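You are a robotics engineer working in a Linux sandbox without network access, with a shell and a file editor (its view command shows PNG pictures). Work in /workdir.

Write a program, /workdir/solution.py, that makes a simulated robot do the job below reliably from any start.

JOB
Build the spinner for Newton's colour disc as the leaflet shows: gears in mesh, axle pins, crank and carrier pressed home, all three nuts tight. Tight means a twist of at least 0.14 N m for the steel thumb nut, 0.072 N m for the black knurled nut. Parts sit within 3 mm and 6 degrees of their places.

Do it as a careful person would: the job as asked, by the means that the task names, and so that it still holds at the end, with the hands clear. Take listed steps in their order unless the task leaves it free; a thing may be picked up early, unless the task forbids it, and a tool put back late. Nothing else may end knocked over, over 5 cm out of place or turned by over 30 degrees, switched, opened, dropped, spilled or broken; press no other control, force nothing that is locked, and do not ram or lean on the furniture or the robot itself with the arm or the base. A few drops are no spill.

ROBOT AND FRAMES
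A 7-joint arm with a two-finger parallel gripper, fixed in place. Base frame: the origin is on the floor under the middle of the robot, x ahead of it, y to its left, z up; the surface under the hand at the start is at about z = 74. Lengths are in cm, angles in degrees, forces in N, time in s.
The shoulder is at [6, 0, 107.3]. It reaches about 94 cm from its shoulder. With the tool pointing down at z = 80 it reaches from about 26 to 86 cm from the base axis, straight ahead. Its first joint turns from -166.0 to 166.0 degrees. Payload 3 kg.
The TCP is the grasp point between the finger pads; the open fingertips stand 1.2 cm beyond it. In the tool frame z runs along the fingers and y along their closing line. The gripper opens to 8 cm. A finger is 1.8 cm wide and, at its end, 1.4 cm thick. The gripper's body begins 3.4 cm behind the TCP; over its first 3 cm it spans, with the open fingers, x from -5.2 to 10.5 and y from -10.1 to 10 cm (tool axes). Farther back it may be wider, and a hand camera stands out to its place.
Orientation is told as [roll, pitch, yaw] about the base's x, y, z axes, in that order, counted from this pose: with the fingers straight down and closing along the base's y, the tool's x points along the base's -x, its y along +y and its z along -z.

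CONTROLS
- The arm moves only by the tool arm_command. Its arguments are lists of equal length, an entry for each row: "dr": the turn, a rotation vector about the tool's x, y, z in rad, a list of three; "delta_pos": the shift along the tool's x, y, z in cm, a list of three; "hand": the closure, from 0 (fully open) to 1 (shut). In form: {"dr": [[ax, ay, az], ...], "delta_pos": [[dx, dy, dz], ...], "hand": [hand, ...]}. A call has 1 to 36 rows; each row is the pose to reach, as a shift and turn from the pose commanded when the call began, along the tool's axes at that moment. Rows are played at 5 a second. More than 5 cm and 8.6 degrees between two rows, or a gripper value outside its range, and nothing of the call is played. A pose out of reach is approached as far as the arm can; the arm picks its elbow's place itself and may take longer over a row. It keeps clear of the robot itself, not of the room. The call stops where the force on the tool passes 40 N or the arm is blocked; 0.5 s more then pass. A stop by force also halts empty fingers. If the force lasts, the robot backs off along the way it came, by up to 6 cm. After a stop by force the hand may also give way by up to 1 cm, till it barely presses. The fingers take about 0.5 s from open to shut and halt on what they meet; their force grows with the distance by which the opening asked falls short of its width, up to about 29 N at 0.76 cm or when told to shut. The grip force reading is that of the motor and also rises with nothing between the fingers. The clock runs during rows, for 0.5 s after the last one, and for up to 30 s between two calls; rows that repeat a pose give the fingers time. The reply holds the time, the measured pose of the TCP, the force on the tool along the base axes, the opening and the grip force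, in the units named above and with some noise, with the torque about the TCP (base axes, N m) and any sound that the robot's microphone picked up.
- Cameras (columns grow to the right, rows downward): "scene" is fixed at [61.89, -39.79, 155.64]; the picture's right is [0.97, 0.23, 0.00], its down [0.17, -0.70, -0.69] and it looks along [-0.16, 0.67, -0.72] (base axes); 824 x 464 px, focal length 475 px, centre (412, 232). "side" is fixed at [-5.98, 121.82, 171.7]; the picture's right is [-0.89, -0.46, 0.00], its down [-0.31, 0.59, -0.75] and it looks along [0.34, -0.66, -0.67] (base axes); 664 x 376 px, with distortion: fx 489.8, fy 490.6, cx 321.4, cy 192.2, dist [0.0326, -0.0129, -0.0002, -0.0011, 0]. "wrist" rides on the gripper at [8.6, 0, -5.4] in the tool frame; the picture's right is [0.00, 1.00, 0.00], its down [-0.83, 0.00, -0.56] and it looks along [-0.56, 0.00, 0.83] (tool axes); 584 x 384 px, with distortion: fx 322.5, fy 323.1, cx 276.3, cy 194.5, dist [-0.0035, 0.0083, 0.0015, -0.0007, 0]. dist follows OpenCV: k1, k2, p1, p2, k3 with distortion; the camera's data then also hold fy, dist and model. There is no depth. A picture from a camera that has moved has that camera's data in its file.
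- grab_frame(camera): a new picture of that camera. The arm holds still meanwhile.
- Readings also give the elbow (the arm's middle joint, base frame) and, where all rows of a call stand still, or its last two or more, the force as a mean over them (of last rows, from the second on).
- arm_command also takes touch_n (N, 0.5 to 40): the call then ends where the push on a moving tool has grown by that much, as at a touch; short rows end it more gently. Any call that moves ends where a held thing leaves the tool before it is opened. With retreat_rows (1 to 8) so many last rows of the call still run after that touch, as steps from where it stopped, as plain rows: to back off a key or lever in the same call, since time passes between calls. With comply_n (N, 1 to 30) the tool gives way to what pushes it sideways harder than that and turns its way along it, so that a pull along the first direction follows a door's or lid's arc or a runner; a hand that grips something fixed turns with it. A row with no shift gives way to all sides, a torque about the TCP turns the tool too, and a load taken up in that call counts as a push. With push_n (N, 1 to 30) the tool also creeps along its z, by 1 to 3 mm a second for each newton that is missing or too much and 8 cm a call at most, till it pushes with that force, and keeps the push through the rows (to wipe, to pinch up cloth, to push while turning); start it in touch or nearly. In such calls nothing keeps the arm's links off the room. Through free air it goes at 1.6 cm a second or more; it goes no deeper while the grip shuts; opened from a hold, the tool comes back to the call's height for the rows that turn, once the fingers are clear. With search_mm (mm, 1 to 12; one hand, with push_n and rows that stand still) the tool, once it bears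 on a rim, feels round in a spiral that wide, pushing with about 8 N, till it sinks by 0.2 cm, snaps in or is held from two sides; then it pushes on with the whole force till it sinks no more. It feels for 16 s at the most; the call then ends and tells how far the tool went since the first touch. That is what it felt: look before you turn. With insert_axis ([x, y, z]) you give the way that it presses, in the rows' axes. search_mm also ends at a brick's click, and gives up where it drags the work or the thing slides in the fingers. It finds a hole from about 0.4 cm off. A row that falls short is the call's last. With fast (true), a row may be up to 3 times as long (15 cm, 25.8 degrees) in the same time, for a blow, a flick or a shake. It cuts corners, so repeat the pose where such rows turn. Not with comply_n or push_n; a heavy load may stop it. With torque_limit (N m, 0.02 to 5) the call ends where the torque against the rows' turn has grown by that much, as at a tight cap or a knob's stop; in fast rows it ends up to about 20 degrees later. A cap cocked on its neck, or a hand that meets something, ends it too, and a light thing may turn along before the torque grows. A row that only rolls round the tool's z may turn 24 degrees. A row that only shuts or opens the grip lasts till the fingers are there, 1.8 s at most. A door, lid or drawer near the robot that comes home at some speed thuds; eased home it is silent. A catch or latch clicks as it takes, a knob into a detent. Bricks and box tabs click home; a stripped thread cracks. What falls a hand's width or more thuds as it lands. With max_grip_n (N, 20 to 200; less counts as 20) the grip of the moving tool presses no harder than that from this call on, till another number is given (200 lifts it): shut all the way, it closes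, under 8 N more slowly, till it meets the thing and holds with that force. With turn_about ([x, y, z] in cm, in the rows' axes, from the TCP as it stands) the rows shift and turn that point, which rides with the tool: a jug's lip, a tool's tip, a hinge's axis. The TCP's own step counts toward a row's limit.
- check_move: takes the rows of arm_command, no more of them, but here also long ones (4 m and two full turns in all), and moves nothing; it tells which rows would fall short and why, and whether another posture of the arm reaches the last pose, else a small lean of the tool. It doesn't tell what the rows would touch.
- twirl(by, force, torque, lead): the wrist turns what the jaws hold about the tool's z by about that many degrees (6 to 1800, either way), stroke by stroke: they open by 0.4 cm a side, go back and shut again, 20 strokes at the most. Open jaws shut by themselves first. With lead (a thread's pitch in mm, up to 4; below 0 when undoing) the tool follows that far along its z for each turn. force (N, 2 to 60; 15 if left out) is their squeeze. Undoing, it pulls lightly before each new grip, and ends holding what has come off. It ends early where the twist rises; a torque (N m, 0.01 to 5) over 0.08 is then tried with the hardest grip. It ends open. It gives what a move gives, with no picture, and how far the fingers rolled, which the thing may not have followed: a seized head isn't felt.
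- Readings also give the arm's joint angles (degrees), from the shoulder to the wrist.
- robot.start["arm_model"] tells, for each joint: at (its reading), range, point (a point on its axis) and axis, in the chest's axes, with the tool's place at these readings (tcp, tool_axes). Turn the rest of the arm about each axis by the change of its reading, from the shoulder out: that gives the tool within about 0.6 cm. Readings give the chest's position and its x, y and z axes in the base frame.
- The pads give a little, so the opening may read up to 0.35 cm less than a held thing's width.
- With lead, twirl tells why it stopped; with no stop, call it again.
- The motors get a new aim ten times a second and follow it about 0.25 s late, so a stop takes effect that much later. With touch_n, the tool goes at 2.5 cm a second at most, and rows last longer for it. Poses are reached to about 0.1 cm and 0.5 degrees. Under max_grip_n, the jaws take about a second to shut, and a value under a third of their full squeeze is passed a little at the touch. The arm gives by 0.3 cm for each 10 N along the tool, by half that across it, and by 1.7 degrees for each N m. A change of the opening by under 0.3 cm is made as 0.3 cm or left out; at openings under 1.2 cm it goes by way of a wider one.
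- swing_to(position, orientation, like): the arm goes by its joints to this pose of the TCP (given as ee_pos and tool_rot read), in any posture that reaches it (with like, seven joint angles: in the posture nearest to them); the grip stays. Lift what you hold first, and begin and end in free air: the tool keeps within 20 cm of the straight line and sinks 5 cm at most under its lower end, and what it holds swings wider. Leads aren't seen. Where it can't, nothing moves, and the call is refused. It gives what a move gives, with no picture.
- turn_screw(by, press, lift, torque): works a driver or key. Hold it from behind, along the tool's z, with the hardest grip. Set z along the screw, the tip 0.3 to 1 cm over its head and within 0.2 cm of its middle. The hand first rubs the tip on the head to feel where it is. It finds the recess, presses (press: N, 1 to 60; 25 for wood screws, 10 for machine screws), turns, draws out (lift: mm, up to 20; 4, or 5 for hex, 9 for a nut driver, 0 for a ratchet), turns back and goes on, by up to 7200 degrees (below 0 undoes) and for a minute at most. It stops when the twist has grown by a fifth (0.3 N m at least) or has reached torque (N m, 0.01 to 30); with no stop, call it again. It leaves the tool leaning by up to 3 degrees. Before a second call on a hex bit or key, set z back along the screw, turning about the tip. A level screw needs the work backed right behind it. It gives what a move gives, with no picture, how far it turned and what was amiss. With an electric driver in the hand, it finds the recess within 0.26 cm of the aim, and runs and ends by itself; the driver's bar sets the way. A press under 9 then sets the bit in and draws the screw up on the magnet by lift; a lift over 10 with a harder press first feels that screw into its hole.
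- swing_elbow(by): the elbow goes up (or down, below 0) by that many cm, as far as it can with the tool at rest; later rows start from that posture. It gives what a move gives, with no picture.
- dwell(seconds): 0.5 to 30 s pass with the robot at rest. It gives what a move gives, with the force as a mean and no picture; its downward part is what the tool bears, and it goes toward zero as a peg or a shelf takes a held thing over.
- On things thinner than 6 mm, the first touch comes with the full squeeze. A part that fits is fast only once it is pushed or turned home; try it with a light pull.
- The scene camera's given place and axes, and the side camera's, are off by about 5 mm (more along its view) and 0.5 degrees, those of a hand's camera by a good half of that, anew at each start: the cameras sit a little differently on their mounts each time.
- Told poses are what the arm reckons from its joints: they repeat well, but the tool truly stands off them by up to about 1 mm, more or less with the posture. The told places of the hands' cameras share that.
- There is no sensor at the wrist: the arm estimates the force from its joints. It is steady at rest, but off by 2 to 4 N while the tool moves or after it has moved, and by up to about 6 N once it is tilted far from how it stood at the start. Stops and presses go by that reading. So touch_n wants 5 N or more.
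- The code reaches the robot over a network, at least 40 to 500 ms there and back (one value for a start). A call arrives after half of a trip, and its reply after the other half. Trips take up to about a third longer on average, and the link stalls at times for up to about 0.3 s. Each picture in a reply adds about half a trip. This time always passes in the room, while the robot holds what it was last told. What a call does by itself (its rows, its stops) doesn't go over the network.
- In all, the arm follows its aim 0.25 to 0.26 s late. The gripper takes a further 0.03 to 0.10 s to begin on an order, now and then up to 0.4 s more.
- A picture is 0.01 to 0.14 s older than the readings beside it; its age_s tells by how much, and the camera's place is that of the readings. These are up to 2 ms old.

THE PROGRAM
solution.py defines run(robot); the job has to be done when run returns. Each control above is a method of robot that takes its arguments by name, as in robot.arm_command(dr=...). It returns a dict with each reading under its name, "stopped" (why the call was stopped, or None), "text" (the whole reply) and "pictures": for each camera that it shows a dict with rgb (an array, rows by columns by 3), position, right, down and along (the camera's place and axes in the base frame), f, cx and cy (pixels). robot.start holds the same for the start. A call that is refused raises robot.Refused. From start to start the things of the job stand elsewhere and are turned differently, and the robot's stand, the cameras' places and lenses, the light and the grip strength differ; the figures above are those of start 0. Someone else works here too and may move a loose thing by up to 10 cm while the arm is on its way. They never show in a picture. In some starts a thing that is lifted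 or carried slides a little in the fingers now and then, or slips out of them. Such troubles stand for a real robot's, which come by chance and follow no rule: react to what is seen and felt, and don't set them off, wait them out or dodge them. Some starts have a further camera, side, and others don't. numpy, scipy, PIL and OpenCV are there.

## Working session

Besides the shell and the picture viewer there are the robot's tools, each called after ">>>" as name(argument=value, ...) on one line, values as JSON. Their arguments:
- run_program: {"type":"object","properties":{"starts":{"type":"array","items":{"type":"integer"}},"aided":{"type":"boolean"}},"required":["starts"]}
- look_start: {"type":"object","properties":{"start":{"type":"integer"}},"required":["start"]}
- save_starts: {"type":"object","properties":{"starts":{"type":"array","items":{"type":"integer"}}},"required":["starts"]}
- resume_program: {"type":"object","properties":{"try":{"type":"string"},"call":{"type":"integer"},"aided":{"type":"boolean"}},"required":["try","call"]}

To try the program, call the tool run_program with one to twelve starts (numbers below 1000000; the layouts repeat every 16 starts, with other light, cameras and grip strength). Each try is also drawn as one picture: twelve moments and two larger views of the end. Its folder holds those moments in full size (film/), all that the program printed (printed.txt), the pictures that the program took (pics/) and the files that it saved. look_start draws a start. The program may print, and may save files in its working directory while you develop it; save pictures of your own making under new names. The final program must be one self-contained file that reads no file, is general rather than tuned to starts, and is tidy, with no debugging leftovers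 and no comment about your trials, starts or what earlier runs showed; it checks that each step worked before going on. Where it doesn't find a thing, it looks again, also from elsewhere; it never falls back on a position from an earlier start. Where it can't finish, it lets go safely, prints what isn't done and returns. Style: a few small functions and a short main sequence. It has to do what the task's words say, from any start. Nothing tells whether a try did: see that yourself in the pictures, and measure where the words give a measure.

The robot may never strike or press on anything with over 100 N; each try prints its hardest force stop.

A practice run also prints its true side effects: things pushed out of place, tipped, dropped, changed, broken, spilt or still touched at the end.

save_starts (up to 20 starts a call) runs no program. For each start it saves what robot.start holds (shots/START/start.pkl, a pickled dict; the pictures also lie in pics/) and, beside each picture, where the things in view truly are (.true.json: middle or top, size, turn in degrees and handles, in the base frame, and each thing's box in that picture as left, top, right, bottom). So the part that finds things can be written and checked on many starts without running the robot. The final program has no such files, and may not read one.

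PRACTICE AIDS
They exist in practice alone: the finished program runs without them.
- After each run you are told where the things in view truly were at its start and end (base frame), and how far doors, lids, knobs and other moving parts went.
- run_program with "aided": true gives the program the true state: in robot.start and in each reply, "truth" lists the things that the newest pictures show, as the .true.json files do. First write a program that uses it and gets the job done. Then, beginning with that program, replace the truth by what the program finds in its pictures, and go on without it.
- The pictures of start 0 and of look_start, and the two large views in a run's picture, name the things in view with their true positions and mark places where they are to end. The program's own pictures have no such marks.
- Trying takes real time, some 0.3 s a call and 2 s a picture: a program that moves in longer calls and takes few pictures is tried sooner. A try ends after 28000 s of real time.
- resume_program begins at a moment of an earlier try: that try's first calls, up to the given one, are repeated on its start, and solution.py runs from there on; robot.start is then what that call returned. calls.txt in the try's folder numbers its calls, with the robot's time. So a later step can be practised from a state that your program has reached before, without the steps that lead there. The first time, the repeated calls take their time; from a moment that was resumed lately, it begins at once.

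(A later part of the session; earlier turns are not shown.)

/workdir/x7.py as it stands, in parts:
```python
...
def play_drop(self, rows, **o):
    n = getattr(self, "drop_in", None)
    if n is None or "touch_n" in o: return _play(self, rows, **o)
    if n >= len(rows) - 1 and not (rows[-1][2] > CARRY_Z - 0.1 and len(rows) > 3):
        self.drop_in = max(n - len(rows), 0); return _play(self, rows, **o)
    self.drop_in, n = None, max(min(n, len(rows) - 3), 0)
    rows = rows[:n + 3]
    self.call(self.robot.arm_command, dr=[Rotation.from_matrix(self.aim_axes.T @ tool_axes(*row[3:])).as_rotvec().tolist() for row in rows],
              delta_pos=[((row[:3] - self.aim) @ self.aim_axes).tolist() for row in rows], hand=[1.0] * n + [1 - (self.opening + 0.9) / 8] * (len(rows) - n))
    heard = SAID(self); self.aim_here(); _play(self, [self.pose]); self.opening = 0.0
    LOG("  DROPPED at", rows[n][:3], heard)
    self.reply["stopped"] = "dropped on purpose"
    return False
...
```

>>> run_program(starts=[32,33,35,36,34,40,44,47], aided=true)

```text
start 32: the program ran to its end; ended at 10 s after 7 calls; force stops 0; side effects: none; picture: runs/019_start32/film.png
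truly, at the start (base frame, cm): spinner base middle [54.6, 34.7, 78.6], turned 38.0 degrees; pillar middle [66.0, 16.7, 78.5], turned -148.0 degrees; flanged bush middle [72.4, 6.6, 76.9], turned -148.0 degrees; pillar middle [69.2, 11.6, 78.5], turned -148.0 degrees; flanged bush middle [75.6, 1.5, 76.9], turned -148.0 degrees; orange spacer middle [24.5, 51.1, 76.7], turned -137.0 degrees; crank spindle middle [22.5, 64.3, 79.1], turned -47.0 degrees; disc spindle middle [26.9, 42.3, 78.7], turned -32.0 degrees; blue double gear middle [34.1, 51.9, 77.9], turned -47.0 degrees; yellow double gear middle [29.0, 58.8, 77.9], turned -47.0 degrees; bridge bar middle [36.7, 65.9, 77.5], turned -47.0 degrees; colour disc middle [83.1, 10.3, 77.8], turned -148.0 degrees; axle pin middle [16.3, 59.9, 78.0], turned -137.0 degrees; steel thumb nut middle [60.5, 13.2, 76.9], turned -148.0 degrees; axle pin middle [20.4, 55.5, 78.0], turned -137.0 degrees; steel thumb nut middle [63.7, 8.1, 76.9], turned -148.0 degrees
truly, at the end (base frame, cm): spinner base middle [54.6, 34.7, 78.6], turned 38.0 degrees; pillar middle [66.0, 16.7, 78.5], turned -148.0 degrees; flanged bush middle [72.4, 6.6, 76.9], turned -148.0 degrees; pillar middle [69.2, 11.6, 78.5], turned -148.0 degrees; flanged bush middle [75.6, 1.5, 76.9], turned -148.0 degrees; orange spacer middle [24.5, 51.1, 76.7], turned -137.0 degrees; crank spindle middle [22.5, 64.3, 79.1], turned -47.0 degrees; disc spindle middle [26.9, 42.3, 78.7], turned -32.0 degrees; blue double gear middle [34.1, 51.9, 77.9], turned -47.0 degrees; yellow double gear middle [29.0, 58.8, 77.9], turned -47.0 degrees; bridge bar middle [36.7, 65.9, 77.5], turned -47.0 degrees; colour disc middle [83.1, 10.3, 77.8], turned -148.0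 degrees; axle pin middle [16.3, 59.9, 78.0], turned -137.0 degrees; steel thumb nut middle [60.5, 13.2, 76.9], turned -148.0 degrees; axle pin middle [20.4, 55.5, 78.0], turned -137.0 degrees; steel thumb nut middle [63.7, 8.1, 76.9], turned -148.0 degrees
Not done: a move was refused: -0.0012499999999999734 is not a number from 0 to 1. Still to fit: axle pin, axle pin, disc spindle, spacer, blue gear, yellow gear, crank spindle, pillar, pillar, bridge, bush, bush, thumb nut, thumb nut, crank, carrier, colour disc, black nut

start 33: the program ran to its end; ended at 4580 s after 1213 calls; force stops 8, the hardest at 60 N; side effects: sp output on the floor; picture: runs/019_start33/film.png
truly, at the start (base frame, cm): spinner base middle [56.6, 41.0, 78.6], turned -121.0 degrees; pillar middle [67.8, 24.1, 78.5], turned -123.0 degrees; flanged bush middle [77.8, 17.5, 76.9], turned -123.0 degrees; pillar middle [72.8, 20.8, 78.5], turned -123.0 degrees; flanged bush middle [82.9, 14.2, 76.9], turned -123.0 degrees; orange spacer middle [26.1, 54.4, 76.7], turned -131.0 degrees; crank spindle middle [22.8, 67.3, 79.1], turned -41.0 degrees; disc spindle middle [30.9, 50.1, 79.1], turned -41.0 degrees; blue double gear middle [35.5, 56.1, 77.9], turned -41.0 degrees; yellow double gear middle [29.8, 62.5, 77.9], turned -41.0 degrees; bridge bar middle [36.7, 70.3, 77.5], turned -41.0 degrees; colour disc middle [86.0, 25.4, 77.8], turned -123.0 degrees; axle pin middle [17.1, 62.4, 78.0], turned -131.0 degrees; steel thumb nut middle [64.2, 18.7, 76.9], turned -123.0 degrees; axle pin middle [21.6, 58.4, 78.0], turned -131.0 degrees; steel thumb nut middle [69.3, 15.4, 76.9], turned -123.0 degrees
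truly, at the end (base frame, cm): spinner base middle [56.6, 41.0, 78.6], turned -121.0 degrees; pillar middle [67.7, 24.2, 78.5], turned -123.0 degrees; flanged bush middle [77.8, 17.6, 76.9], turned -123.0 degrees; pillar middle [22.3, 58.5, 78.5], turned -83.0 degrees; flanged bush middle [82.8, 14.3, 76.9], turned -123.0 degrees; orange spacer middle [26.1, 54.4, 76.7], turned -131.0 degrees; crank spindle middle [22.8, 67.3, 79.1], turned -41.0 degrees; disc spindle middle [-13.3, 39.0, 1.2], turned -121.0 degrees; blue double gear middle [35.5, 56.1, 77.9], turned -41.0 degrees; yellow double gear middle [49.3, 49.0, 74.9], turned -62.0 degrees; bridge bar middle [31.4, 50.5, 77.0], turned -86.0 degrees; colour disc middle [85.9, 25.4, 77.8], turned -123.0 degrees; axle pin middle [57.2, 40.7, 77.3], turned -142.0 degrees; steel thumb nut middle [56.4, 44.7, 77.4], turned -103.0 degrees; axle pin middle [55.6, 39.3, 78.5], turned -170.0 degrees; steel thumb nut middle [69.2, 15.4, 76.9], turned -123.0 degrees
Not done: the axle pin was not found. Still to fit: axle pin, disc spindle, spacer, blue gear, yellow gear, crank spindle, pillar, pillar, bridge, bush, bush, thumb nut, thumb nut, crank, carrier, colour disc, black nut

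start 35: the program ran to its end; ended at 4563 s after 1317 calls; force stops 2, the hardest at 59 N; side effects: none; picture: runs/019_start35/film.png
truly, at the start (base frame, cm): spinner base middle [46.3, 43.3, 78.6], turned 64.0 degrees; pillar middle [55.8, 20.0, 78.5], turned -131.0 degrees; flanged bush middle [64.9, 12.1, 76.9], turned -131.0 degrees; pillar middle [60.3, 16.1, 78.5], turned -131.0 degrees; flanged bush middle [69.4, 8.2, 76.9], turned -131.0 degrees; orange spacer middle [16.4, 54.3, 76.7], turned -146.0 degrees; crank spindle middle [16.6, 67.6, 79.1], turned -56.0 degrees; disc spindle middle [20.0, 48.9, 79.1], turned -56.0 degrees; blue double gear middle [26.0, 53.5, 77.9], turned -56.0 degrees; yellow double gear middle [22.1, 61.1, 77.9], turned -56.0 degrees; bridge bar middle [30.8, 66.9, 77.5], turned -56.0 degrees; colour disc middle [74.0, 18.7, 77.8], turned -131.0 degrees; axle pin middle [9.8, 64.3, 78.0], turned -146.0 degrees; steel thumb nut middle [51.5, 15.1, 76.9], turned -131.0 degrees; axle pin middle [13.1, 59.3, 78.0], turned -146.0 degrees; steel thumb nut middle [56.1, 11.2, 76.9], turned -131.0 degrees
truly, at the end (base frame, cm): spinner base middle [46.3, 43.3, 78.6], turned 64.0 degrees; pillar middle [51.1, 53.2, 79.0], turned -36.0 degrees; flanged bush middle [48.9, 48.9, 82.0], turned -116.0 degrees; pillar middle [41.5, 33.4, 79.0], turned 11.0 degrees; flanged bush middle [43.6, 37.8, 82.6], turned 76.0 degrees; crank spindle middle [43.6, 37.8, 79.6], turned -63.0 degrees; disc spindle middle [48.9, 48.8, 79.7], turned -81.0 degrees; blue double gear middle [47.2, 45.1, 78.9], turned 36.0 degrees; yellow double gear middle [45.4, 41.5, 79.9], turned -117.0 degrees; bridge bar middle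 [46.3, 43.4, 81.6], turned -116.0 degrees; colour disc middle [71.5, 19.1, 78.0], turned 167.0 degrees; axle pin middle [45.4, 41.5, 78.6], turned 168.0 degrees; steel thumb nut middle [13.9, 64.8, 76.9], turned 148.0 degrees; axle pin middle [47.2, 45.1, 78.5], turned -52.0 degrees; steel thumb nut middle [15.7, 63.5, 77.4], turned -112.0 degrees; red crank middle [61.4, 25.1, 78.4], turned -41.0 degrees
Not done: the fingers missed their hold. Still to fit: bush, thumb nut, thumb nut, crank, carrier, colour disc, black nut

start 36: the program ran to its end; ended at 1349 s after 567 calls; force stops 0; side effects: none; picture: runs/019_start36/film.png
truly, at the start (base frame, cm): spinner base middle [50.7, 39.7, 78.6], turned 27.0 degrees; pillar middle [64.6, 21.9, 78.5], turned -146.0 degrees; flanged bush middle [71.3, 11.9, 76.9], turned -146.0 degrees; pillar middle [67.9, 16.9, 78.5], turned -146.0 degrees; flanged bush middle [74.6, 6.9, 76.9], turned -146.0 degrees; orange spacer middle [15.1, 54.0, 76.7], turned -140.0 degrees; crank spindle middle [13.9, 67.2, 79.1], turned -50.0 degrees; disc spindle middle [19.3, 49.0, 79.1], turned -50.0 degrees; blue double gear middle [24.7, 54.1, 77.9], turned -50.0 degrees; yellow double gear middle [20.1, 61.3, 77.9], turned -50.0 degrees; bridge bar middle [28.2, 68.0, 77.5], turned -50.0 degrees; colour disc middle [81.8, 15.9, 77.8], turned -146.0 degrees; axle pin middle [7.5, 63.2, 78.0], turned -140.0 degrees; steel thumb nut middle [59.2, 18.3, 76.9], turned -146.0 degrees; axle pin middle [11.3, 58.6, 78.0], turned -140.0 degrees; steel thumb nut middle [62.5, 13.3, 76.9], turned -146.0 degrees
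truly, at the end (base frame, cm): spinner base middle [50.7, 39.7, 78.6], turned 27.0 degrees; pillar middle [64.6, 21.9, 78.5], turned -146.0 degrees; flanged bush middle [71.3, 11.9, 76.9], turned -146.0 degrees; pillar middle [67.9, 16.9, 78.5], turned -146.0 degrees; flanged bush middle [74.6, 6.9, 76.9], turned -146.0 degrees; orange spacer middle [48.9, 38.8, 78.4], turned 177.0 degrees; crank spindle middle [14.0, 67.2, 79.1], turned 64.0 degrees; disc spindle middle [56.1, 42.4, 79.6], turned -97.0 degrees; blue double gear middle [55.0, 55.9, 74.9], turned -36.0 degrees; yellow double gear middle [20.1, 61.3, 77.9], turned -50.0 degrees; bridge bar middle [29.8, 65.4, 76.5], turned -95.0 degrees; colour disc middle [81.8, 15.9, 77.8], turned -146.0 degrees; axle pin middle [48.9, 38.7, 78.5], turned 113.0 degrees; steel thumb nut middle [59.2, 18.3, 76.9], turned -146.0 degrees; axle pin middle [52.5, 40.6, 78.5], turned -171.0 degrees; steel thumb nut middle [62.5, 13.3, 76.9], turned -146.0 degrees
Not done: the blue gear was not found. Still to fit: blue gear, yellow gear, crank spindle, pillar, pillar, bridge, bush, bush, thumb nut, thumb nut, crank, carrier, colour disc, black nut

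start 34: the program ran to its end; ended at 7 s after 7 calls; force stops 0; side effects: none; picture: runs/019_start34/film.png
truly, at the start (base frame, cm): spinner base middle [53.8, 58.3, 78.6], turned 60.0 degrees; pillar middle [60.6, 35.5, 78.5], turned -146.0 degrees; flanged bush middle [67.3, 25.6, 76.9], turned -146.0 degrees; pillar middle [64.0, 30.6, 78.5], turned -146.0 degrees; flanged bush middle [70.7, 20.6, 76.9], turned -146.0 degrees; orange spacer middle [16.5, 66.8, 76.7], turned -139.0 degrees; crank spindle middle [14.8, 80.0, 79.1], turned -49.0 degrees; disc spindle middle [12.0, 65.1, 78.7], turned -13.0 degrees; blue double gear middle [26.1, 67.3, 77.9], turned -49.0 degrees; yellow double gear middle [21.2, 74.3, 77.9], turned -49.0 degrees; bridge bar middle [29.1, 81.2, 77.5], turned -49.0 degrees; colour disc middle [77.8, 29.7, 77.8], turned -146.0 degrees; axle pin middle [8.6, 75.8, 78.0], turned -139.0 degrees; steel thumb nut middle [55.2, 31.9, 76.9], turned -146.0 degrees; axle pin middle [12.5, 71.3, 78.0], turned -139.0 degrees; steel thumb nut middle [58.6, 26.9, 76.9], turned -146.0 degrees
truly, at the end (base frame, cm): spinner base middle [53.8, 58.3, 78.6], turned 60.0 degrees; pillar middle [60.6, 35.5, 78.5], turned -146.0 degrees; flanged bush middle [67.3, 25.6, 76.9], turned -146.0 degrees; pillar middle [64.0, 30.6, 78.5], turned -146.0 degrees; flanged bush middle [70.7, 20.6, 76.9], turned -146.0 degrees; orange spacer middle [16.5, 66.8, 76.7], turned -139.0 degrees; crank spindle middle [14.8, 80.0, 79.1], turned -49.0 degrees; disc spindle middle [12.0, 65.1, 78.7], turned -13.0 degrees; blue double gear middle [26.1, 67.3, 77.9], turned -49.0 degrees; yellow double gear middle [21.2, 74.3, 77.9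], turned -49.0 degrees; bridge bar middle [29.1, 81.2, 77.5], turned -49.0 degrees; colour disc middle [77.8, 29.7, 77.8], turned -146.0 degrees; axle pin middle [8.6, 75.8, 78.0], turned -139.0 degrees; steel thumb nut middle [55.2, 31.9, 76.9], turned -146.0 degrees; axle pin middle [12.5, 71.3, 78.0], turned -139.0 degrees; steel thumb nut middle [58.6, 26.9, 76.9], turned -146.0 degrees
Not done: a move was refused: -0.0012499999999999734 is not a number from 0 to 1. Still to fit: axle pin, axle pin, disc spindle, spacer, blue gear, yellow gear, crank spindle, pillar, pillar, bridge, bush, bush, thumb nut, thumb nut, crank, carrier, colour disc, black nut

start 40: the program ran to its end; ended at 22 s after 9 calls; force stops 0; side effects: none; picture: runs/019_start40/film.png
truly, at the start (base frame, cm): spinner base middle [60.3, 55.2, 78.6], turned -132.0 degrees; pillar middle [72.1, 27.7, 78.5], turned -119.0 degrees; flanged bush middle [82.5, 21.8, 76.9], turned -119.0 degrees; pillar middle [77.3, 24.8, 78.5], turned -119.0 degrees; flanged bush middle [87.8, 18.9, 76.9], turned -119.0 degrees; orange spacer middle [30.8, 64.4, 76.7], turned -130.0 degrees; crank spindle middle [27.3, 77.2, 79.1], turned -40.0 degrees; disc spindle middle [32.7, 57.3, 78.7], turned 89.0 degrees; blue double gear middle [40.2, 66.2, 77.9], turned -40.0 degrees; yellow double gear middle [34.4, 72.5, 77.9], turned -40.0 degrees; bridge bar middle [41.2, 80.5, 77.5], turned -40.0 degrees; colour disc middle [90.1, 30.2, 77.8], turned -119.0 degrees; axle pin middle [21.7, 72.1, 78.0], turned -130.0 degrees; steel thumb nut middle [68.9, 22.1, 76.9], turned -119.0 degrees; axle pin middle [26.2, 68.2, 78.0], turned -130.0 degrees; steel thumb nut middle [74.1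, 19.1, 76.9], turned -119.0 degrees
truly, at the end (base frame, cm): spinner base middle [60.3, 55.2, 78.6], turned -132.0 degrees; pillar middle [72.1, 27.7, 78.5], turned -119.0 degrees; flanged bush middle [82.5, 21.8, 76.9], turned -119.0 degrees; pillar middle [77.3, 24.8, 78.5], turned -119.0 degrees; flanged bush middle [87.8, 18.9, 76.9], turned -119.0 degrees; orange spacer middle [30.8, 64.4, 76.7], turned -130.0 degrees; crank spindle middle [27.3, 77.2, 79.1], turned -40.0 degrees; disc spindle middle [32.7, 57.3, 78.7], turned 89.0 degrees; blue double gear middle [40.2, 66.2, 77.9], turned -40.0 degrees; yellow double gear middle [34.4, 72.5, 77.9], turned -40.0 degrees; bridge bar middle [41.2, 80.5, 77.5], turned -40.0 degrees; colour disc middle [90.1, 30.2, 77.8], turned -119.0 degrees; axle pin middle [21.7, 72.1, 78.0], turned -130.0 degrees; steel thumb nut middle [68.9, 22.1, 76.9], turned -119.0 degrees; axle pin middle [26.2, 68.2, 78.0], turned -130.0 degrees; steel thumb nut middle [74.1, 19.1, 76.9], turned -119.0 degrees
Not done: the arm did not reach its pose. Still to fit: axle pin, axle pin, disc spindle, spacer, blue gear, yellow gear, crank spindle, pillar, pillar, bridge, bush, bush, thumb nut, thumb nut, crank, carrier, colour disc, black nut

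start 44: the program ran to its end; ended at 1087 s after 432 calls; force stops 0; side effects: none; picture: runs/019_start44/film.png
truly, at the start (base frame, cm): spinner base middle [58.9, 47.7, 78.6], turned 76.0 degrees; pillar middle [69.7, 26.8, 78.5], turned -142.0 degrees; flanged bush middle [77.0, 17.3, 76.9], turned -142.0 degrees; pillar middle [73.4, 22.1, 78.5], turned -142.0 degrees; flanged bush middle [80.7, 12.5, 76.9], turned -142.0 degrees; orange spacer middle [27.7, 61.5, 76.7], turned -149.0 degrees; crank spindle middle [28.3, 74.8, 79.1], turned -59.0 degrees; disc spindle middle [10.2, 66.0, 75.2], turned -54.0 degrees; blue double gear middle [37.2, 60.3, 77.9], turned -59.0 degrees; yellow double gear middle [33.6, 68.1, 77.9], turned -59.0 degrees; bridge bar middle [42.6, 73.5, 77.5], turned -59.0 degrees; colour disc middle [87.3, 22.0, 77.8], turned -142.0 degrees; axle pin middle [21.4, 71.7, 78.0], turned -149.0 degrees; steel thumb nut middle [64.5, 22.8, 76.9], turned -142.0 degrees; axle pin middle [24.5, 66.6, 78.0], turned -149.0 degrees; steel thumb nut middle [68.2, 18.1, 76.9], turned -142.0 degrees
truly, at the end (base frame, cm): spinner base middle [57.3, 45.3, 78.6], turned 71.0 degrees; pillar middle [60.8, 55.8, 79.0], turned -121.0 degrees; flanged bush middle [77.0, 17.3, 76.9], turned -142.0 degrees; pillar middle [53.7, 34.9, 79.0], turned -117.0 degrees; flanged bush middle [80.7, 12.5, 76.9], turned -142.0 degrees; orange spacer middle [56.7, 43.4, 78.4], turned 176.0 degrees; crank spindle middle [55.3, 39.6, 79.6], turned -110.0 degrees; disc spindle middle [59.2, 51.1, 79.6], turned 176.0 degrees; blue double gear middle [57.9, 47.2, 78.9], turned 39.0 degrees; yellow double gear middle [56.6, 43.5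, 79.9], turned -108.0 degrees; bridge bar middle [42.5, 73.7, 77.5], turned -57.0 degrees; colour disc middle [87.3, 22.0, 77.8], turned -142.0 degrees; axle pin middle [56.6, 43.4, 78.5], turned 157.0 degrees; steel thumb nut middle [64.5, 22.8, 76.9], turned -142.0 degrees; axle pin middle [57.9, 47.3, 78.5], turned -173.0 degrees; steel thumb nut middle [68.2, 18.1, 76.9], turned -142.0 degrees
Not done: the arm did not reach its pose. Still to fit: bridge, bush, bush, thumb nut, thumb nut, crank, carrier, colour disc, black nut

start 47: the program ran to its end; ended at 9 s after 7 calls; force stops 0; side effects: none; picture: runs/019_start47/film.png
truly, at the start (base frame, cm): spinner base middle [55.2, 45.5, 78.6], turned -97.0 degrees; pillar middle [63.3, 17.8, 78.5], turned -123.0 degrees; flanged bush middle [73.4, 11.3, 76.9], turned -123.0 degrees; pillar middle [68.4, 14.5, 78.5], turned -123.0 degrees; flanged bush middle [78.4, 8.0, 76.9], turned -123.0 degrees; orange spacer middle [25.1, 61.0, 76.7], turned -142.0 degrees; crank spindle middle [24.2, 74.2, 79.1], turned -52.0 degrees; disc spindle middle [21.0, 45.2, 75.0], turned -59.0 degrees; blue double gear middle [34.7, 60.9, 77.9], turned -52.0 degrees; yellow double gear middle [30.2, 68.2, 77.9], turned -52.0 degrees; bridge bar middle [38.5, 74.7, 77.5], turned -52.0 degrees; colour disc middle [81.5, 19.1, 77.8], turned -123.0 degrees; axle pin middle [17.7, 70.4, 78.0], turned -142.0 degrees; steel thumb nut middle [59.8, 12.4, 76.9], turned -123.0 degrees; axle pin middle [21.4, 65.7, 78.0], turned -142.0 degrees; steel thumb nut middle [64.8, 9.1, 76.9], turned -123.0 degrees
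truly, at the end (base frame, cm): spinner base middle [55.2, 45.5, 78.6], turned -97.0 degrees; pillar middle [63.3, 17.8, 78.5], turned -123.0 degrees; flanged bush middle [73.4, 11.3, 76.9], turned -123.0 degrees; pillar middle [68.4, 14.5, 78.5], turned -123.0 degrees; flanged bush middle [78.4, 8.0, 76.9], turned -123.0 degrees; orange spacer middle [25.1, 61.0, 76.7], turned -142.0 degrees; crank spindle middle [24.2, 74.2, 79.1], turned -52.0 degrees; disc spindle middle [21.0, 45.2, 75.0], turned -59.0 degrees; blue double gear middle [34.7, 60.9, 77.9], turned -52.0 degrees; yellow double gear middle [30.2, 68.2, 77.9], turned -52.0 degrees; bridge bar middle [38.5, 74.7, 77.5], turned -52.0 degrees; colour disc middle [81.5, 19.1, 77.8], turned -123.0 degrees; axle pin middle [17.7, 70.4, 78.0], turned -142.0 degrees; steel thumb nut middle [59.8, 12.4, 76.9], turned -123.0 degrees; axle pin middle [21.4, 65.7, 78.0], turned -142.0 degrees; steel thumb nut middle [64.8, 9.1, 76.9], turned -123.0 degrees
Not done: a move was refused: -0.0012499999999999734 is not a number from 0 to 1. Still to fit: axle pin, axle pin, disc spindle, spacer, blue gear, yellow gear, crank spindle, pillar, pillar, bridge, bush, bush, thumb nut, thumb nut, crank, carrier, colour disc, black nut
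```

```bash
cd /workdir; cat > lg.sh <<'EOF'
# lg.sh RUN [from] [to] [width]: log without the plate tracking lines
grep -n -v "^    \(base\|gear board\|nut board\) \|^  stock" runs/$1*/log.txt | sed -n "${2:-1},${3:-9999}p" | cut -c1-${4:-190} | sed 's/  */ /g'
EOF
cat runs/019_start40/log.txt | cut -c1-250; cat runs/019_start40/calls.txt; sh lg.sh 019_start44 | grep -v "seen\| grip \|in hand\|seated"
```

```text
survey -30 [ 60.37  55.14 227.37] 0.88 [ 35.86  73.79 319.52] 0.74 [ 81.87  26.69 330.48] 0.57
NOT DONE the arm did not reach its pose
END [] #9 t=21.7 
1 5.5 s arm_command
2 5.7 s grab_frame
3 9.1 s arm_command
4 9.3 s grab_frame
5 12.7 s arm_command
6 12.9 s grab_frame
7 18.4 s arm_command
8 21.7 s arm_command
9 22.0 s grab_frame
1:survey -30 [58.73 47.78 76.35] 0.90 [ 34.35 68.77 301.39] 0.81 [ 78.34 22.16 307.66] 0.65
2:mount [-0.19 -0.18 -0.42] [-0.22 -0.02 0.13] [58.94 47.7 76.27] 0.17 [0.99 0.97 0.96 0.97 0.9 0.98 0.94]
19: SEARCH disc spindle [31.11 55.98] 0 74.0 [18.9 52.01 27. ] 0.23
20: SEARCH disc spindle [24.15 40.47] 100 74.0 [ 15.01 49.86 222. ] 0.32
21: examine | 0: [16.74 51.19 7.5 ] +0.00 0.13 | 100: [12.83 48.51 39. ] +2.70 0.13 TRUE [10.2, 66.0, 75.2] tilt 100
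22: SEARCH disc spindle [24.15 40.47] 100 74.0 [ 24.15 40.72 222. ] 0.27
23: examine | 0: [23.73 43.46 15. ] +2.20 0.12 | 100: [ 25.56 42.35 325.5 ] +2.20 0.11 TRUE [10.2, 66.0, 75.2] tilt 100
24: SEARCH disc spindle [24.15 40.47] 100 74.0 [10.38 40.85 42. ] 0.24
25: SEARCH disc spindle [14.2 54.25] 100 74.0 [ 9.82 65.52 216. ] 0.4
26: examine | 0: [ 7.23 64.79 18. ] +0.00 0.13 | 100: [ 9.74 65.52 217.5 ] +0.00 0.35 TRUE [10.2, 66.0, 75.2] tilt 100
27: SEARCH disc spindle [14.2 54.25] 0 74.0 [ 7.28 60.16 0. ] 0.28
28: examine | 0: [ 9.13 60.93 28.5 ] +2.70 0.11 | 100: [ 10.71 59.7 135. ] +0.00 0.16 TRUE [10.2, 66.0, 75.2] tilt 100
29: SEARCH disc spindle [14.2 54.25] 0 74.0 [ 7.28 60.16 0. ] 0.28
30: examine | 0: [ 4.24 61.9 19.5 ] +2.70 0.11 | 100: [ 10.7 59.62 133.5 ] +0.00 0.15 TRUE [10.2, 66.0, 75.2] tilt 100
31: SEARCH disc spindle [41.07 42.2 ] 0 74.0 [40.66 29.78 6. ] 0.23
32: SEARCH disc spindle [21.16 69.76] 100 74.0 [ 9.64 64.88 216. ] 0.21
33: SEARCH disc spindle [48.02 57.71] 100 76.45 [60.55 55.08 60. ] 0.24
34: SEARCH disc spindle [38.07 71.49] 0 76.45 [46.72 82.49 12. ] 0.21
35: SEARCH disc spindle [31.11 55.98] 100 74.0 [ 21.84 47.59 138. ] 0.24
36: SEARCH disc spindle [24.15 40.47] 100 74.0 [ 13.13 37.34 138. ] 0.26
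37: examine | 0: [10.62 38.01 28.5 ] +0.00 0.10 | 100: [11.87 38.46 42. ] +2.20 0.13 TRUE [10.2, 66.0, 75.2] tilt 100
38: SEARCH disc spindle [24.15 40.47] 100 74.0 [ 15.39 36.59 144. ] 0.27
39: examine | 0: [17.16 33.8 22.5 ] +2.70 0.11 | 100: [13.66 37.39 31.5 ] +2.70 0.11 TRUE [10.2, 66.0, 75.2] tilt 100
40: SEARCH disc spindle [24.15 40.47] 100 74.0 [ 31.29 38.09 138. ] 0.25
41: SEARCH disc spindle [14.2 54.25] 100 74.0 [ 14.58 55. 222. ] 0.28
42: examine | 0: [13.92 53.77 7.5 ] +2.70 0.11 | 100: [ 12.66 57.88 313.5 ] +0.00 0.15 TRUE [10.2, 66.0, 75.2] tilt 100
43: SEARCH disc spindle [14.2 54.25] 100 74.0 [ 9.57 46.61 312. ] 0.28
44: examine | 0: [ 6.66 44.65 13.5 ] +0.00 0.11 | 100: [ 7.71 46.22 45. ] +2.70 0.14 TRUE [10.2, 66.0, 75.2] tilt 100
45: SEARCH disc spindle [14.2 54.25] 100 76.45 [ 2.3 56.88 48. ] 0.3
46: examine | 0: [ 0.65 57.15 31.5 ] +0.00 0.11 | 100: [-0.28 55.95 51. ] +2.70 0.16 TRUE [10.2, 66.0, 75.2] tilt 100
47: SEARCH disc spindle [41.07 42.2 ] 100 74.0 [ 29.54 35.06 312. ] 0.28
48: examine | 0: [31.72 36.61 -4.5 ] +0.00 0.11 | 100: [ 32.46 35.47 126. ] +2.20 0.15 TRUE [10.2, 66.0, 75.2] tilt 100
49: SEARCH disc spindle [41.07 42.2 ] 100 74.0 [ 39.81 31.18 174. ] 0.24
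50: SEARCH disc spindle [21.16 69.76] 0 74.0 [ 9.35 63.66 24. ] 0.19
51: SEARCH disc spindle [48.02 57.71] 100 74.0 [ 53.16 69.23 288. ] 0.23
52: SEARCH disc spindle [38.07 71.49] 100 74.0 [ 49.34 75.75 288. ] 0.21
53: scoop [ 0.03 -0. 0.44] 0.67 [ 0. -1.6 1.6] yaw 131 lean 0 #133 t=599.4 
54: lay [56.76 45.3 78.05] 118.87 0.67
55: lower [-0. 0.06 -0.02] [ 0.3 -1.8 0.9] #135 t=607.9 stop 11: touch
56: examine | 0: [58.02 43.57 6. ] +0.00 0.13 | 100: [ 56.83 45.37 160.5 ] +2.70 0.54 TRUE [57.4, 45.1, 77.9] tilt 100
57: scoop [ 0.07 0. -0. ] 0.67 [ 1.1 -1.5 1.5] yaw 117 lean 45 #152 t=658.0 
58: set down [31.11 55.98 74.5 ] yaw 45 lean -55 of -55 [-0.08 -0.07 3.92] 0.67 [-8.7, 65.5, 61.1, 130.6, -30.3, -3.7, -55.2]
59: lower [ 0.05 -0.02 -0.13] [ 1.1 0.4 -0.2] #159 t=671.8 stop 11: touch
66:LAYOUT 12 {}
67:== axle pin #164 t=678.3
69: slid base [-2.6 -2.34] [-2.61 -2.11 -0.18] [ 3.5 4. -0.4] 0.61 #171 t=690.3 
70: SEEK base [57.39 45.41 71.03] [ 1.01 -0.17 -5.26] 0.92 0.96
76: lower [-0. 0.02 1.61] [ 0.1 -2.2 1.1] #192 t=725.2 stop 7: touch
77: search [-0.2 -0.9 1.7] #193 t=728.7 went: [-0.01, -0.03, -1.11] | stop 4: it sank and bears again, or is held from two sides [meas]
78: lower [-0.08 -0.06 0.34] [ 0.4 -1. 2.2] #194 t=730.0 stop 3: touch
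79: press 15 [-0.06 -0.06 0.02] [-4.9 -5.5 14.6] #195 t=732.0 heard: snap
82:== axle pin #200 t=736.8
88: lower [-0.04 0.06 1.56] [ 0.2 -1.8 2.1] #217 t=763.0 stop 7: touch
89: search [ 1.2 -1. 0.4] #218 t=768.3 went: [0.0, -0.38, -0.99] | stop 4: it sank and bears again, or is held from two sides [meas]
90: lower [-0. -0.34 0.57] [ 0.5 -1.4 1.4] #219 t=769.6 stop 3: touch
91: press 15 [ 0.03 -0.33 0.57] [-4.2 -5. 15.2] #220 t=771.6 
92: press 25 [-0.02 -0.25 0.32] [-5. -2.4 24.8] #221 t=773.7 
93: press 30 [-0.04 -0.19 -0.09] [-6.5 -2.9 29.5] #222 t=775.7 heard: snap
96:== disc spindle #227 t=781.3
102: lower [ 0.01 -0.04 0.05] [-0.8 -1.4 1.9] #247 t=810.4 stop 11: touch
105:== spacer #251 t=814.1
111: lower [ 0.02 -0.09 0.1 ] [ 0. -0.9 2.4] #270 t=843.4 stop 20: touch
114:== blue gear #274 t=847.3
115: mate [-0.06 0. ] 14.9 0.64
121: lower [0.02 0.04 0.04] [ 0.6 -1.9 1.8] #293 t=878.4 stop 20: touch
124:== yellow gear #297 t=882.2
125: mate [-0.01 0.02] -1.92 0.47
131: lower [ 0. -0.01 0.03] [ 0.8 -2.1 1.8] #316 t=912.3 stop 16: touch
134:== crank spindle #320 t=916.0
135: mate [0.01 0.06] 0.76 0.83
141: lower [-0.02 -0.03 0.08] [-1. -0.9 1.5] #340 t=945.9 stop 11: touch
144:== pillar #344 t=949.6
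150: lower [-0.01 0. 5.16] [ 0.9 -0.9 0.8] #362 t=975.8 stop 11: touch
151: search [-0.2 -2.3 1.1] #363 t=983.4 went: [-0.01, -0.02, -0.01] | stop 4: it sank and bears again, or is held from two sides [meas]
152: lower [-0.02 0.03 -0.03] [-1.1 -2.6 2.2] #364 t=984.5 stop 2: touch
155:== pillar #368 t=988.2
161: lower [-0. 0.04 6.6 ] [-0.7 -0.6 1.6] #380 t=1008.2 stop 4: touch
162: search [-0.1 -1.5 1.5] #381 t=1014.1 went: [-0.03, -0.1, -6.69] | stop 4: it sank and bears again, or is held from two sides [meas]
163: lower [-0.03 -0.05 -0.1 ] [-0.7 -1.4 2.1] #382 t=1015.4 stop 2: touch
166:== bridge #386 t=1019.1
168: slid gear board [-1.95 -4.6 ] [-1.93 -4.55 0.01] [ 2.1 1.4 -0.4] 2.34 #392 t=1030.8 
169: SEEK gear board [ 33.4 64.66 302.93] [-0.06 0.02 1.54] 0.86 0.98
170: MISHAP the arm did not reach its pose [ 40.2 68.71 109.95] 8.0 #398 t=1043.7 out of reach, approached as far as the arm can: row 9 (row 9: the arm is stretched; short by 0.7 cm and 1
171: MISHAP the arm did not reach its pose [ 40.05 68.28 111.26] 8.0 #401 t=1046.8 out of reach, approached as far as the arm can: row 1 (row 1: the arm is stretched; short by 1.8 cm and 0
172: MISHAP the arm did not reach its pose [ 39.94 67.9 112.75] 8.0 #404 t=1049.6 out of reach, approached as far as the arm can: row 1 (row 1: joint 3 at its end (1 is at the shoulder); 
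173: MISHAP the arm did not reach its pose [ 39.91 67.63 113.05] 8.0 #407 t=1052.4 out of reach, approached as far as the arm can: row 1 (row 1: joint 3 at its end (1 is at the shoulder); 
174: MISHAP the arm did not reach its pose [ 39.75 67.38 113.85] 8.0 #410 t=1055.2 out of reach, approached as far as the arm can: row 1 (row 1: joint 3 at its end (1 is at the shoulder); 
175: MISHAP the arm did not reach its pose [ 39.6 67.12 114.78] 8.0 #413 t=1057.9 out of reach, approached as far as the arm can: row 1 (row 1: joint 3 at its end (1 is at the shoulder); 
176: MISHAP the arm did not reach its pose [ 39.48 67. 114.94] 8.0 #416 t=1060.7 out of reach, approached as far as the arm can: row 1 (row 1: joint 3 at its end (1 is at the shoulder); 
177: MISHAP the arm did not reach its pose [ 39.3 66.72 115.89] 8.0 #419 t=1063.2 out of reach, approached as far as the arm can: row 1 (row 1: joint 3 at its end (1 is at the shoulder); 
178:TROUBLE the arm did not reach its pose
179:NOT DONE the arm did not reach its pose
181: slid gear board [1.99 4.53] [2.01 4.52 0.05] [-1.7 -4.1 0.4] 2.34 #425 t=1075.5 
182: SEEK gear board [ 35.44 69.17 302.46] [ 0.1 -0.02 -0.56] 0.87 1.0
183:END [] #432 t=1087.0 
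```

```bash
cd /workdir && cat > lg2.sh <<'EOF'
# lg2.sh RUN: condensed log of recoveries
python3 - "$@" <<'PY'
import sys,glob,re
f=glob.glob(f'runs/{sys.argv[1]}*/log.txt')[0]; a=int(sys.argv[2]) if len(sys.argv)>2 else 0; b=int(sys.argv[3]) if len(sys.argv)>3 else 99999
weak=0
for i,l in enumerate(open(f),1):
    if not a<=i<=b: continue
    l=re.sub(r' +',' ',l.strip()).replace('[ ','[').replace(' ]',']')
    if re.match(r'(base|gear board|nut board|stock|grip|in hand|seated|mate|mount|survey) ',l): continue
    if ' seen ' in l and float(l.split()[-3])>0.36: continue
    if l.startswith('SEARCH'): lead=l; weak+=1; continue
    if l.startswith('examine'):
        sc=[float(x) for x in re.findall(r'\+\d\.\d\d (-?\d\.\d\d)',l)]
        if max(sc)<0.27 and weak: continue
    if l.startswith('lower') and abs(float(l.split(']')[0].split()[-1]))<0.25: continue
    if 'on purpose' in l: continue
    if weak: print(f'  ({weak} leads; last {" ".join(lead.split()[-6:])})'); weak=0
    l=re.sub(r'stop \d+: |it sank and bears again, or is held from two sides|\[meas\]','',l)
    print(i,l[:200])
PY
EOF
sh lg2.sh 019_start36
```

```text
19 LAYOUT 4 {2: 8, 4: 30, 6: 8, 9: 6, 14: 7, 15: 7, 17: 30}
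20 == axle pin #24 t=49.5
26 lower [-0.07 0.02 1.46] [2.4 0.8 1.1] #41 t=74.7 touch
27 search [1.2 0.9 1.7] #42 t=78.0 went: [0.0, -0.03, -0.6] |  
28 lower [-0.08 -0.04 0.43] [1.2 0.8 1.7] #43 t=79.2 touch
29 press 15 [-0.01 -0.03 0.4] [-2.4 -2.5 13.7] #44 t=81.2
30 press 25 [-0.04 0.01 -0.02] [-6.4 -4. 25.] #45 t=83.2 heard: snap
33 == axle pin #50 t=88.8
39 lower [-0.03 0.03 1.58] [-2. 1.7 -0.2] #71 t=120.2 touch
40 search [0.3 1.9 1.] #72 t=126.1 went: [-0.19, -0.11, -1.17] |  
41 lower [-0.21 -0.1 0.41] [-0.9 1.4 1.1] #73 t=127.3 touch
42 press 15 [-0.18 -0.06 0.35] [-4.9 -1.8 13.8] #74 t=129.3
43 press 25 [-0.16 -0.05 -0.05] [-5.7 -2.3 24.9] #75 t=131.3 heard: snap
46 == disc spindle #80 t=137.4
50 DROPPED at [39.66 45.32 89.05] #92 t=154.6
52 == disc spindle #96 t=159.6
  (1 leads; last 0 74.0 [39.75 45.43 3.] 0.54)
54 examine | 0: [39.75 45.43 3.] +0.00 0.54 | 100: [39.06 42.22 231.] +2.20 0.14 TRUE [39.7, 45.5, 78.7] tilt 0
62 == spacer #123 t=232.1
71 == blue gear #143 t=264.3
76 DROPPED at [51.66 41. 94.] #153 t=283.3
78 == blue gear #157 t=288.3
  (14 leads; last 0 74.0 [54.44 56.76 3.] 0.19)
94 TROUBLE the blue gear was not found
95 == only drop crank spindle #187 t=335.5
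100 DROPPED at [33.82 47.97 88.26] #200 t=355.8
  (1 leads; last 62 74.0 [36.7 48. 348.] 0.46)
104 examine | 0: [33.68 47.54 9.] +2.70 0.04 | 62: [36.5 47.87 340.5] +0.00 0.43 TRUE [34.2, 48.7, 76.5] tilt 61
105 scoop [-0.05 -0.07 -0.] 0.81 [-0.1 0.6 1.3] yaw 463 lean 0 #218 t=416.4
106 lay [10.48 58.36 80.02] 98.51 0.81
107 lower [-0.01 0.1 -0.56] [0.5 0.7 -0.6] #220 t=426.2
108 examine | 0: [10.78 58.83 3.] +0.00 0.06 | 62: [10.61 58.42 184.5] +2.20 0.41 TRUE [13.0, 58.6, 78.7] tilt 62
109 scoop [-0.02 0.01 0.06] 0.81 [2.9 3.1 -0.8] yaw 99 lean 45 #236 t=478.3
110 set down [13.91 67.17 74.5] yaw 45 lean -17 of -17 [0.02 0.06 4.02] 0.81 [29.1, 56.0, 58.7, 104.0, -52.1, 40.2, -18.9]
115 set down [13.94 67.19 74.5] yaw 45 lean 0 of 0 [-0. 0.01 3.94] 0.81 [40.5, 53.6, 52.8, 94.5, -49.2, 57.6, -17.9]
117 == only drop bridge #264 t=524.1
121 DROPPED at [37.06 56.81 87.05] #272 t=536.7
  (1 leads; last 0 76.45 [36.77 57.27 108.] 0.42)
124 examine | 0: [36.46 57.49 114.] +2.70 0.41 TRUE [36.4, 57.6, 76.7] tilt 11
125 scoop [-0.03 0. 0.01] 2.72 [-0.4 0.6 0.8] yaw 52 lean 0 #287 t=578.7
126 lay [19.59 49.25 77.55] 99.89 2.72
127 lower [-0.04 -0.03 0.27] [-0.3 0.7 0.9] #289 t=586.1 touch
128 examine | 0: [19.47 49.25 174.] +2.20 0.84 TRUE [19.4, 49.2, 76.5] tilt 0
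131 set down [29.73 65.34 76.49] yaw 15 lean 0 of 0 [-0.04 0.01 3.94] 2.72 [34.9, 56.0, 44.2, 88.8, -45.1, 54.2, 8.4]
132 lower [0.03 -0.06 -0.29] [0. 0.6 -0.1] #314 t=644.8 touch
133 == only drop crank #317 t=648.7
137 DROPPED at [57.48 31.02 87.23] #329 t=667.0
  (1 leads; last 0 74.0 [57.82 24.06 306.] 0.53)
140 examine | 0: [57.96 23.79 306.] +0.00 0.39 TRUE
  (2 leads; last 0 74.0 [49.91 34.27 210.] 0.34)
144 examine | 0: [49.19 33.62 208.5] +0.90 0.29 TRUE
  (2 leads; last 0 76.45 [49.81 33.29 204.] 0.3)
148 examine | 0: [49.22 33.68 207.] +0.90 0.29 TRUE
  (1 leads; last 0 76.45 [50.73 33.75 210.] 0.3)
150 examine | 0: [49.16 33.62 207.] +0.90 0.30 TRUE
  (19 leads; last 0 74.0 [76.62 50.17 264.] 0.38)
177 crank seen [0.06 -0.25 -14.18] 0.36 yaw 101
179 set down [19.69 49.24 76.2] yaw 45 lean 0 of 0 [0.01 -0.03 3.91] 1.95 [-65.7, -25.7, 143.4, 133.4, 31.9, 29.2, -67.4]
181 == only drop carrier #470 t=1128.1
185 DROPPED at [66.26 35.62 88.88] #479 t=1144.4
  (1 leads; last 0 74.0 [66.28 35.86 0.] 0.89)
188 examine | 0: [66.28 35.79 0.] +0.00 0.92 | 63: [65.46 36.82 130.5] +0.00 0.18 TRUE
191 set down [12.04 58.48 76.2] yaw 45 lean 0 of 0 [-0.05 -0.04 3.82] 0.55 [-52.5, -37.1, 136.1, 117.0, 39.2, 41.2, -70.5]
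193 == only drop black nut #508 t=1213.2
196 MISS 0.0 #514 t=1224.8
197 MISHAP the fingers missed their hold [67.45 5.74 77.85] 0.0 #514 t=1224.8
199 black nut seen [-0.16 0.28 -0.01] 0.00 yaw 28
201 black nut seen [-0. -0.26 -0.01] 0.00 yaw 118
  (1 leads; last 0 76.45 [67.74 13.53 0.] 0.84)
203 examine | 0: [67.92 13.72 0.] +2.20 0.82 | 90: [68.14 13.26 286.5] +1.80 0.33 TRUE
206 DROPPED at [57.49 39.12 94.] #537 t=1277.8 heard: thud
  (1 leads; last 0 74.0 [59.58 38. 0.] 0.6)
209 examine | 0: [58.06 37.56 0.] +2.70 0.61 | 90: [57.91 37.92 115.5] +2.20 0.29 TRUE
212 set down [69.6 3.56 76.2] yaw 30 lean 0 of 0 [-0.01 -0.05 3.86] 2.44 [-130.3, -53.2, 127.8, 103.5, 53.6, 52.0, -61.2]
214 NOT DONE the blue gear was not found
215 END [] #567 t=1349.2
```

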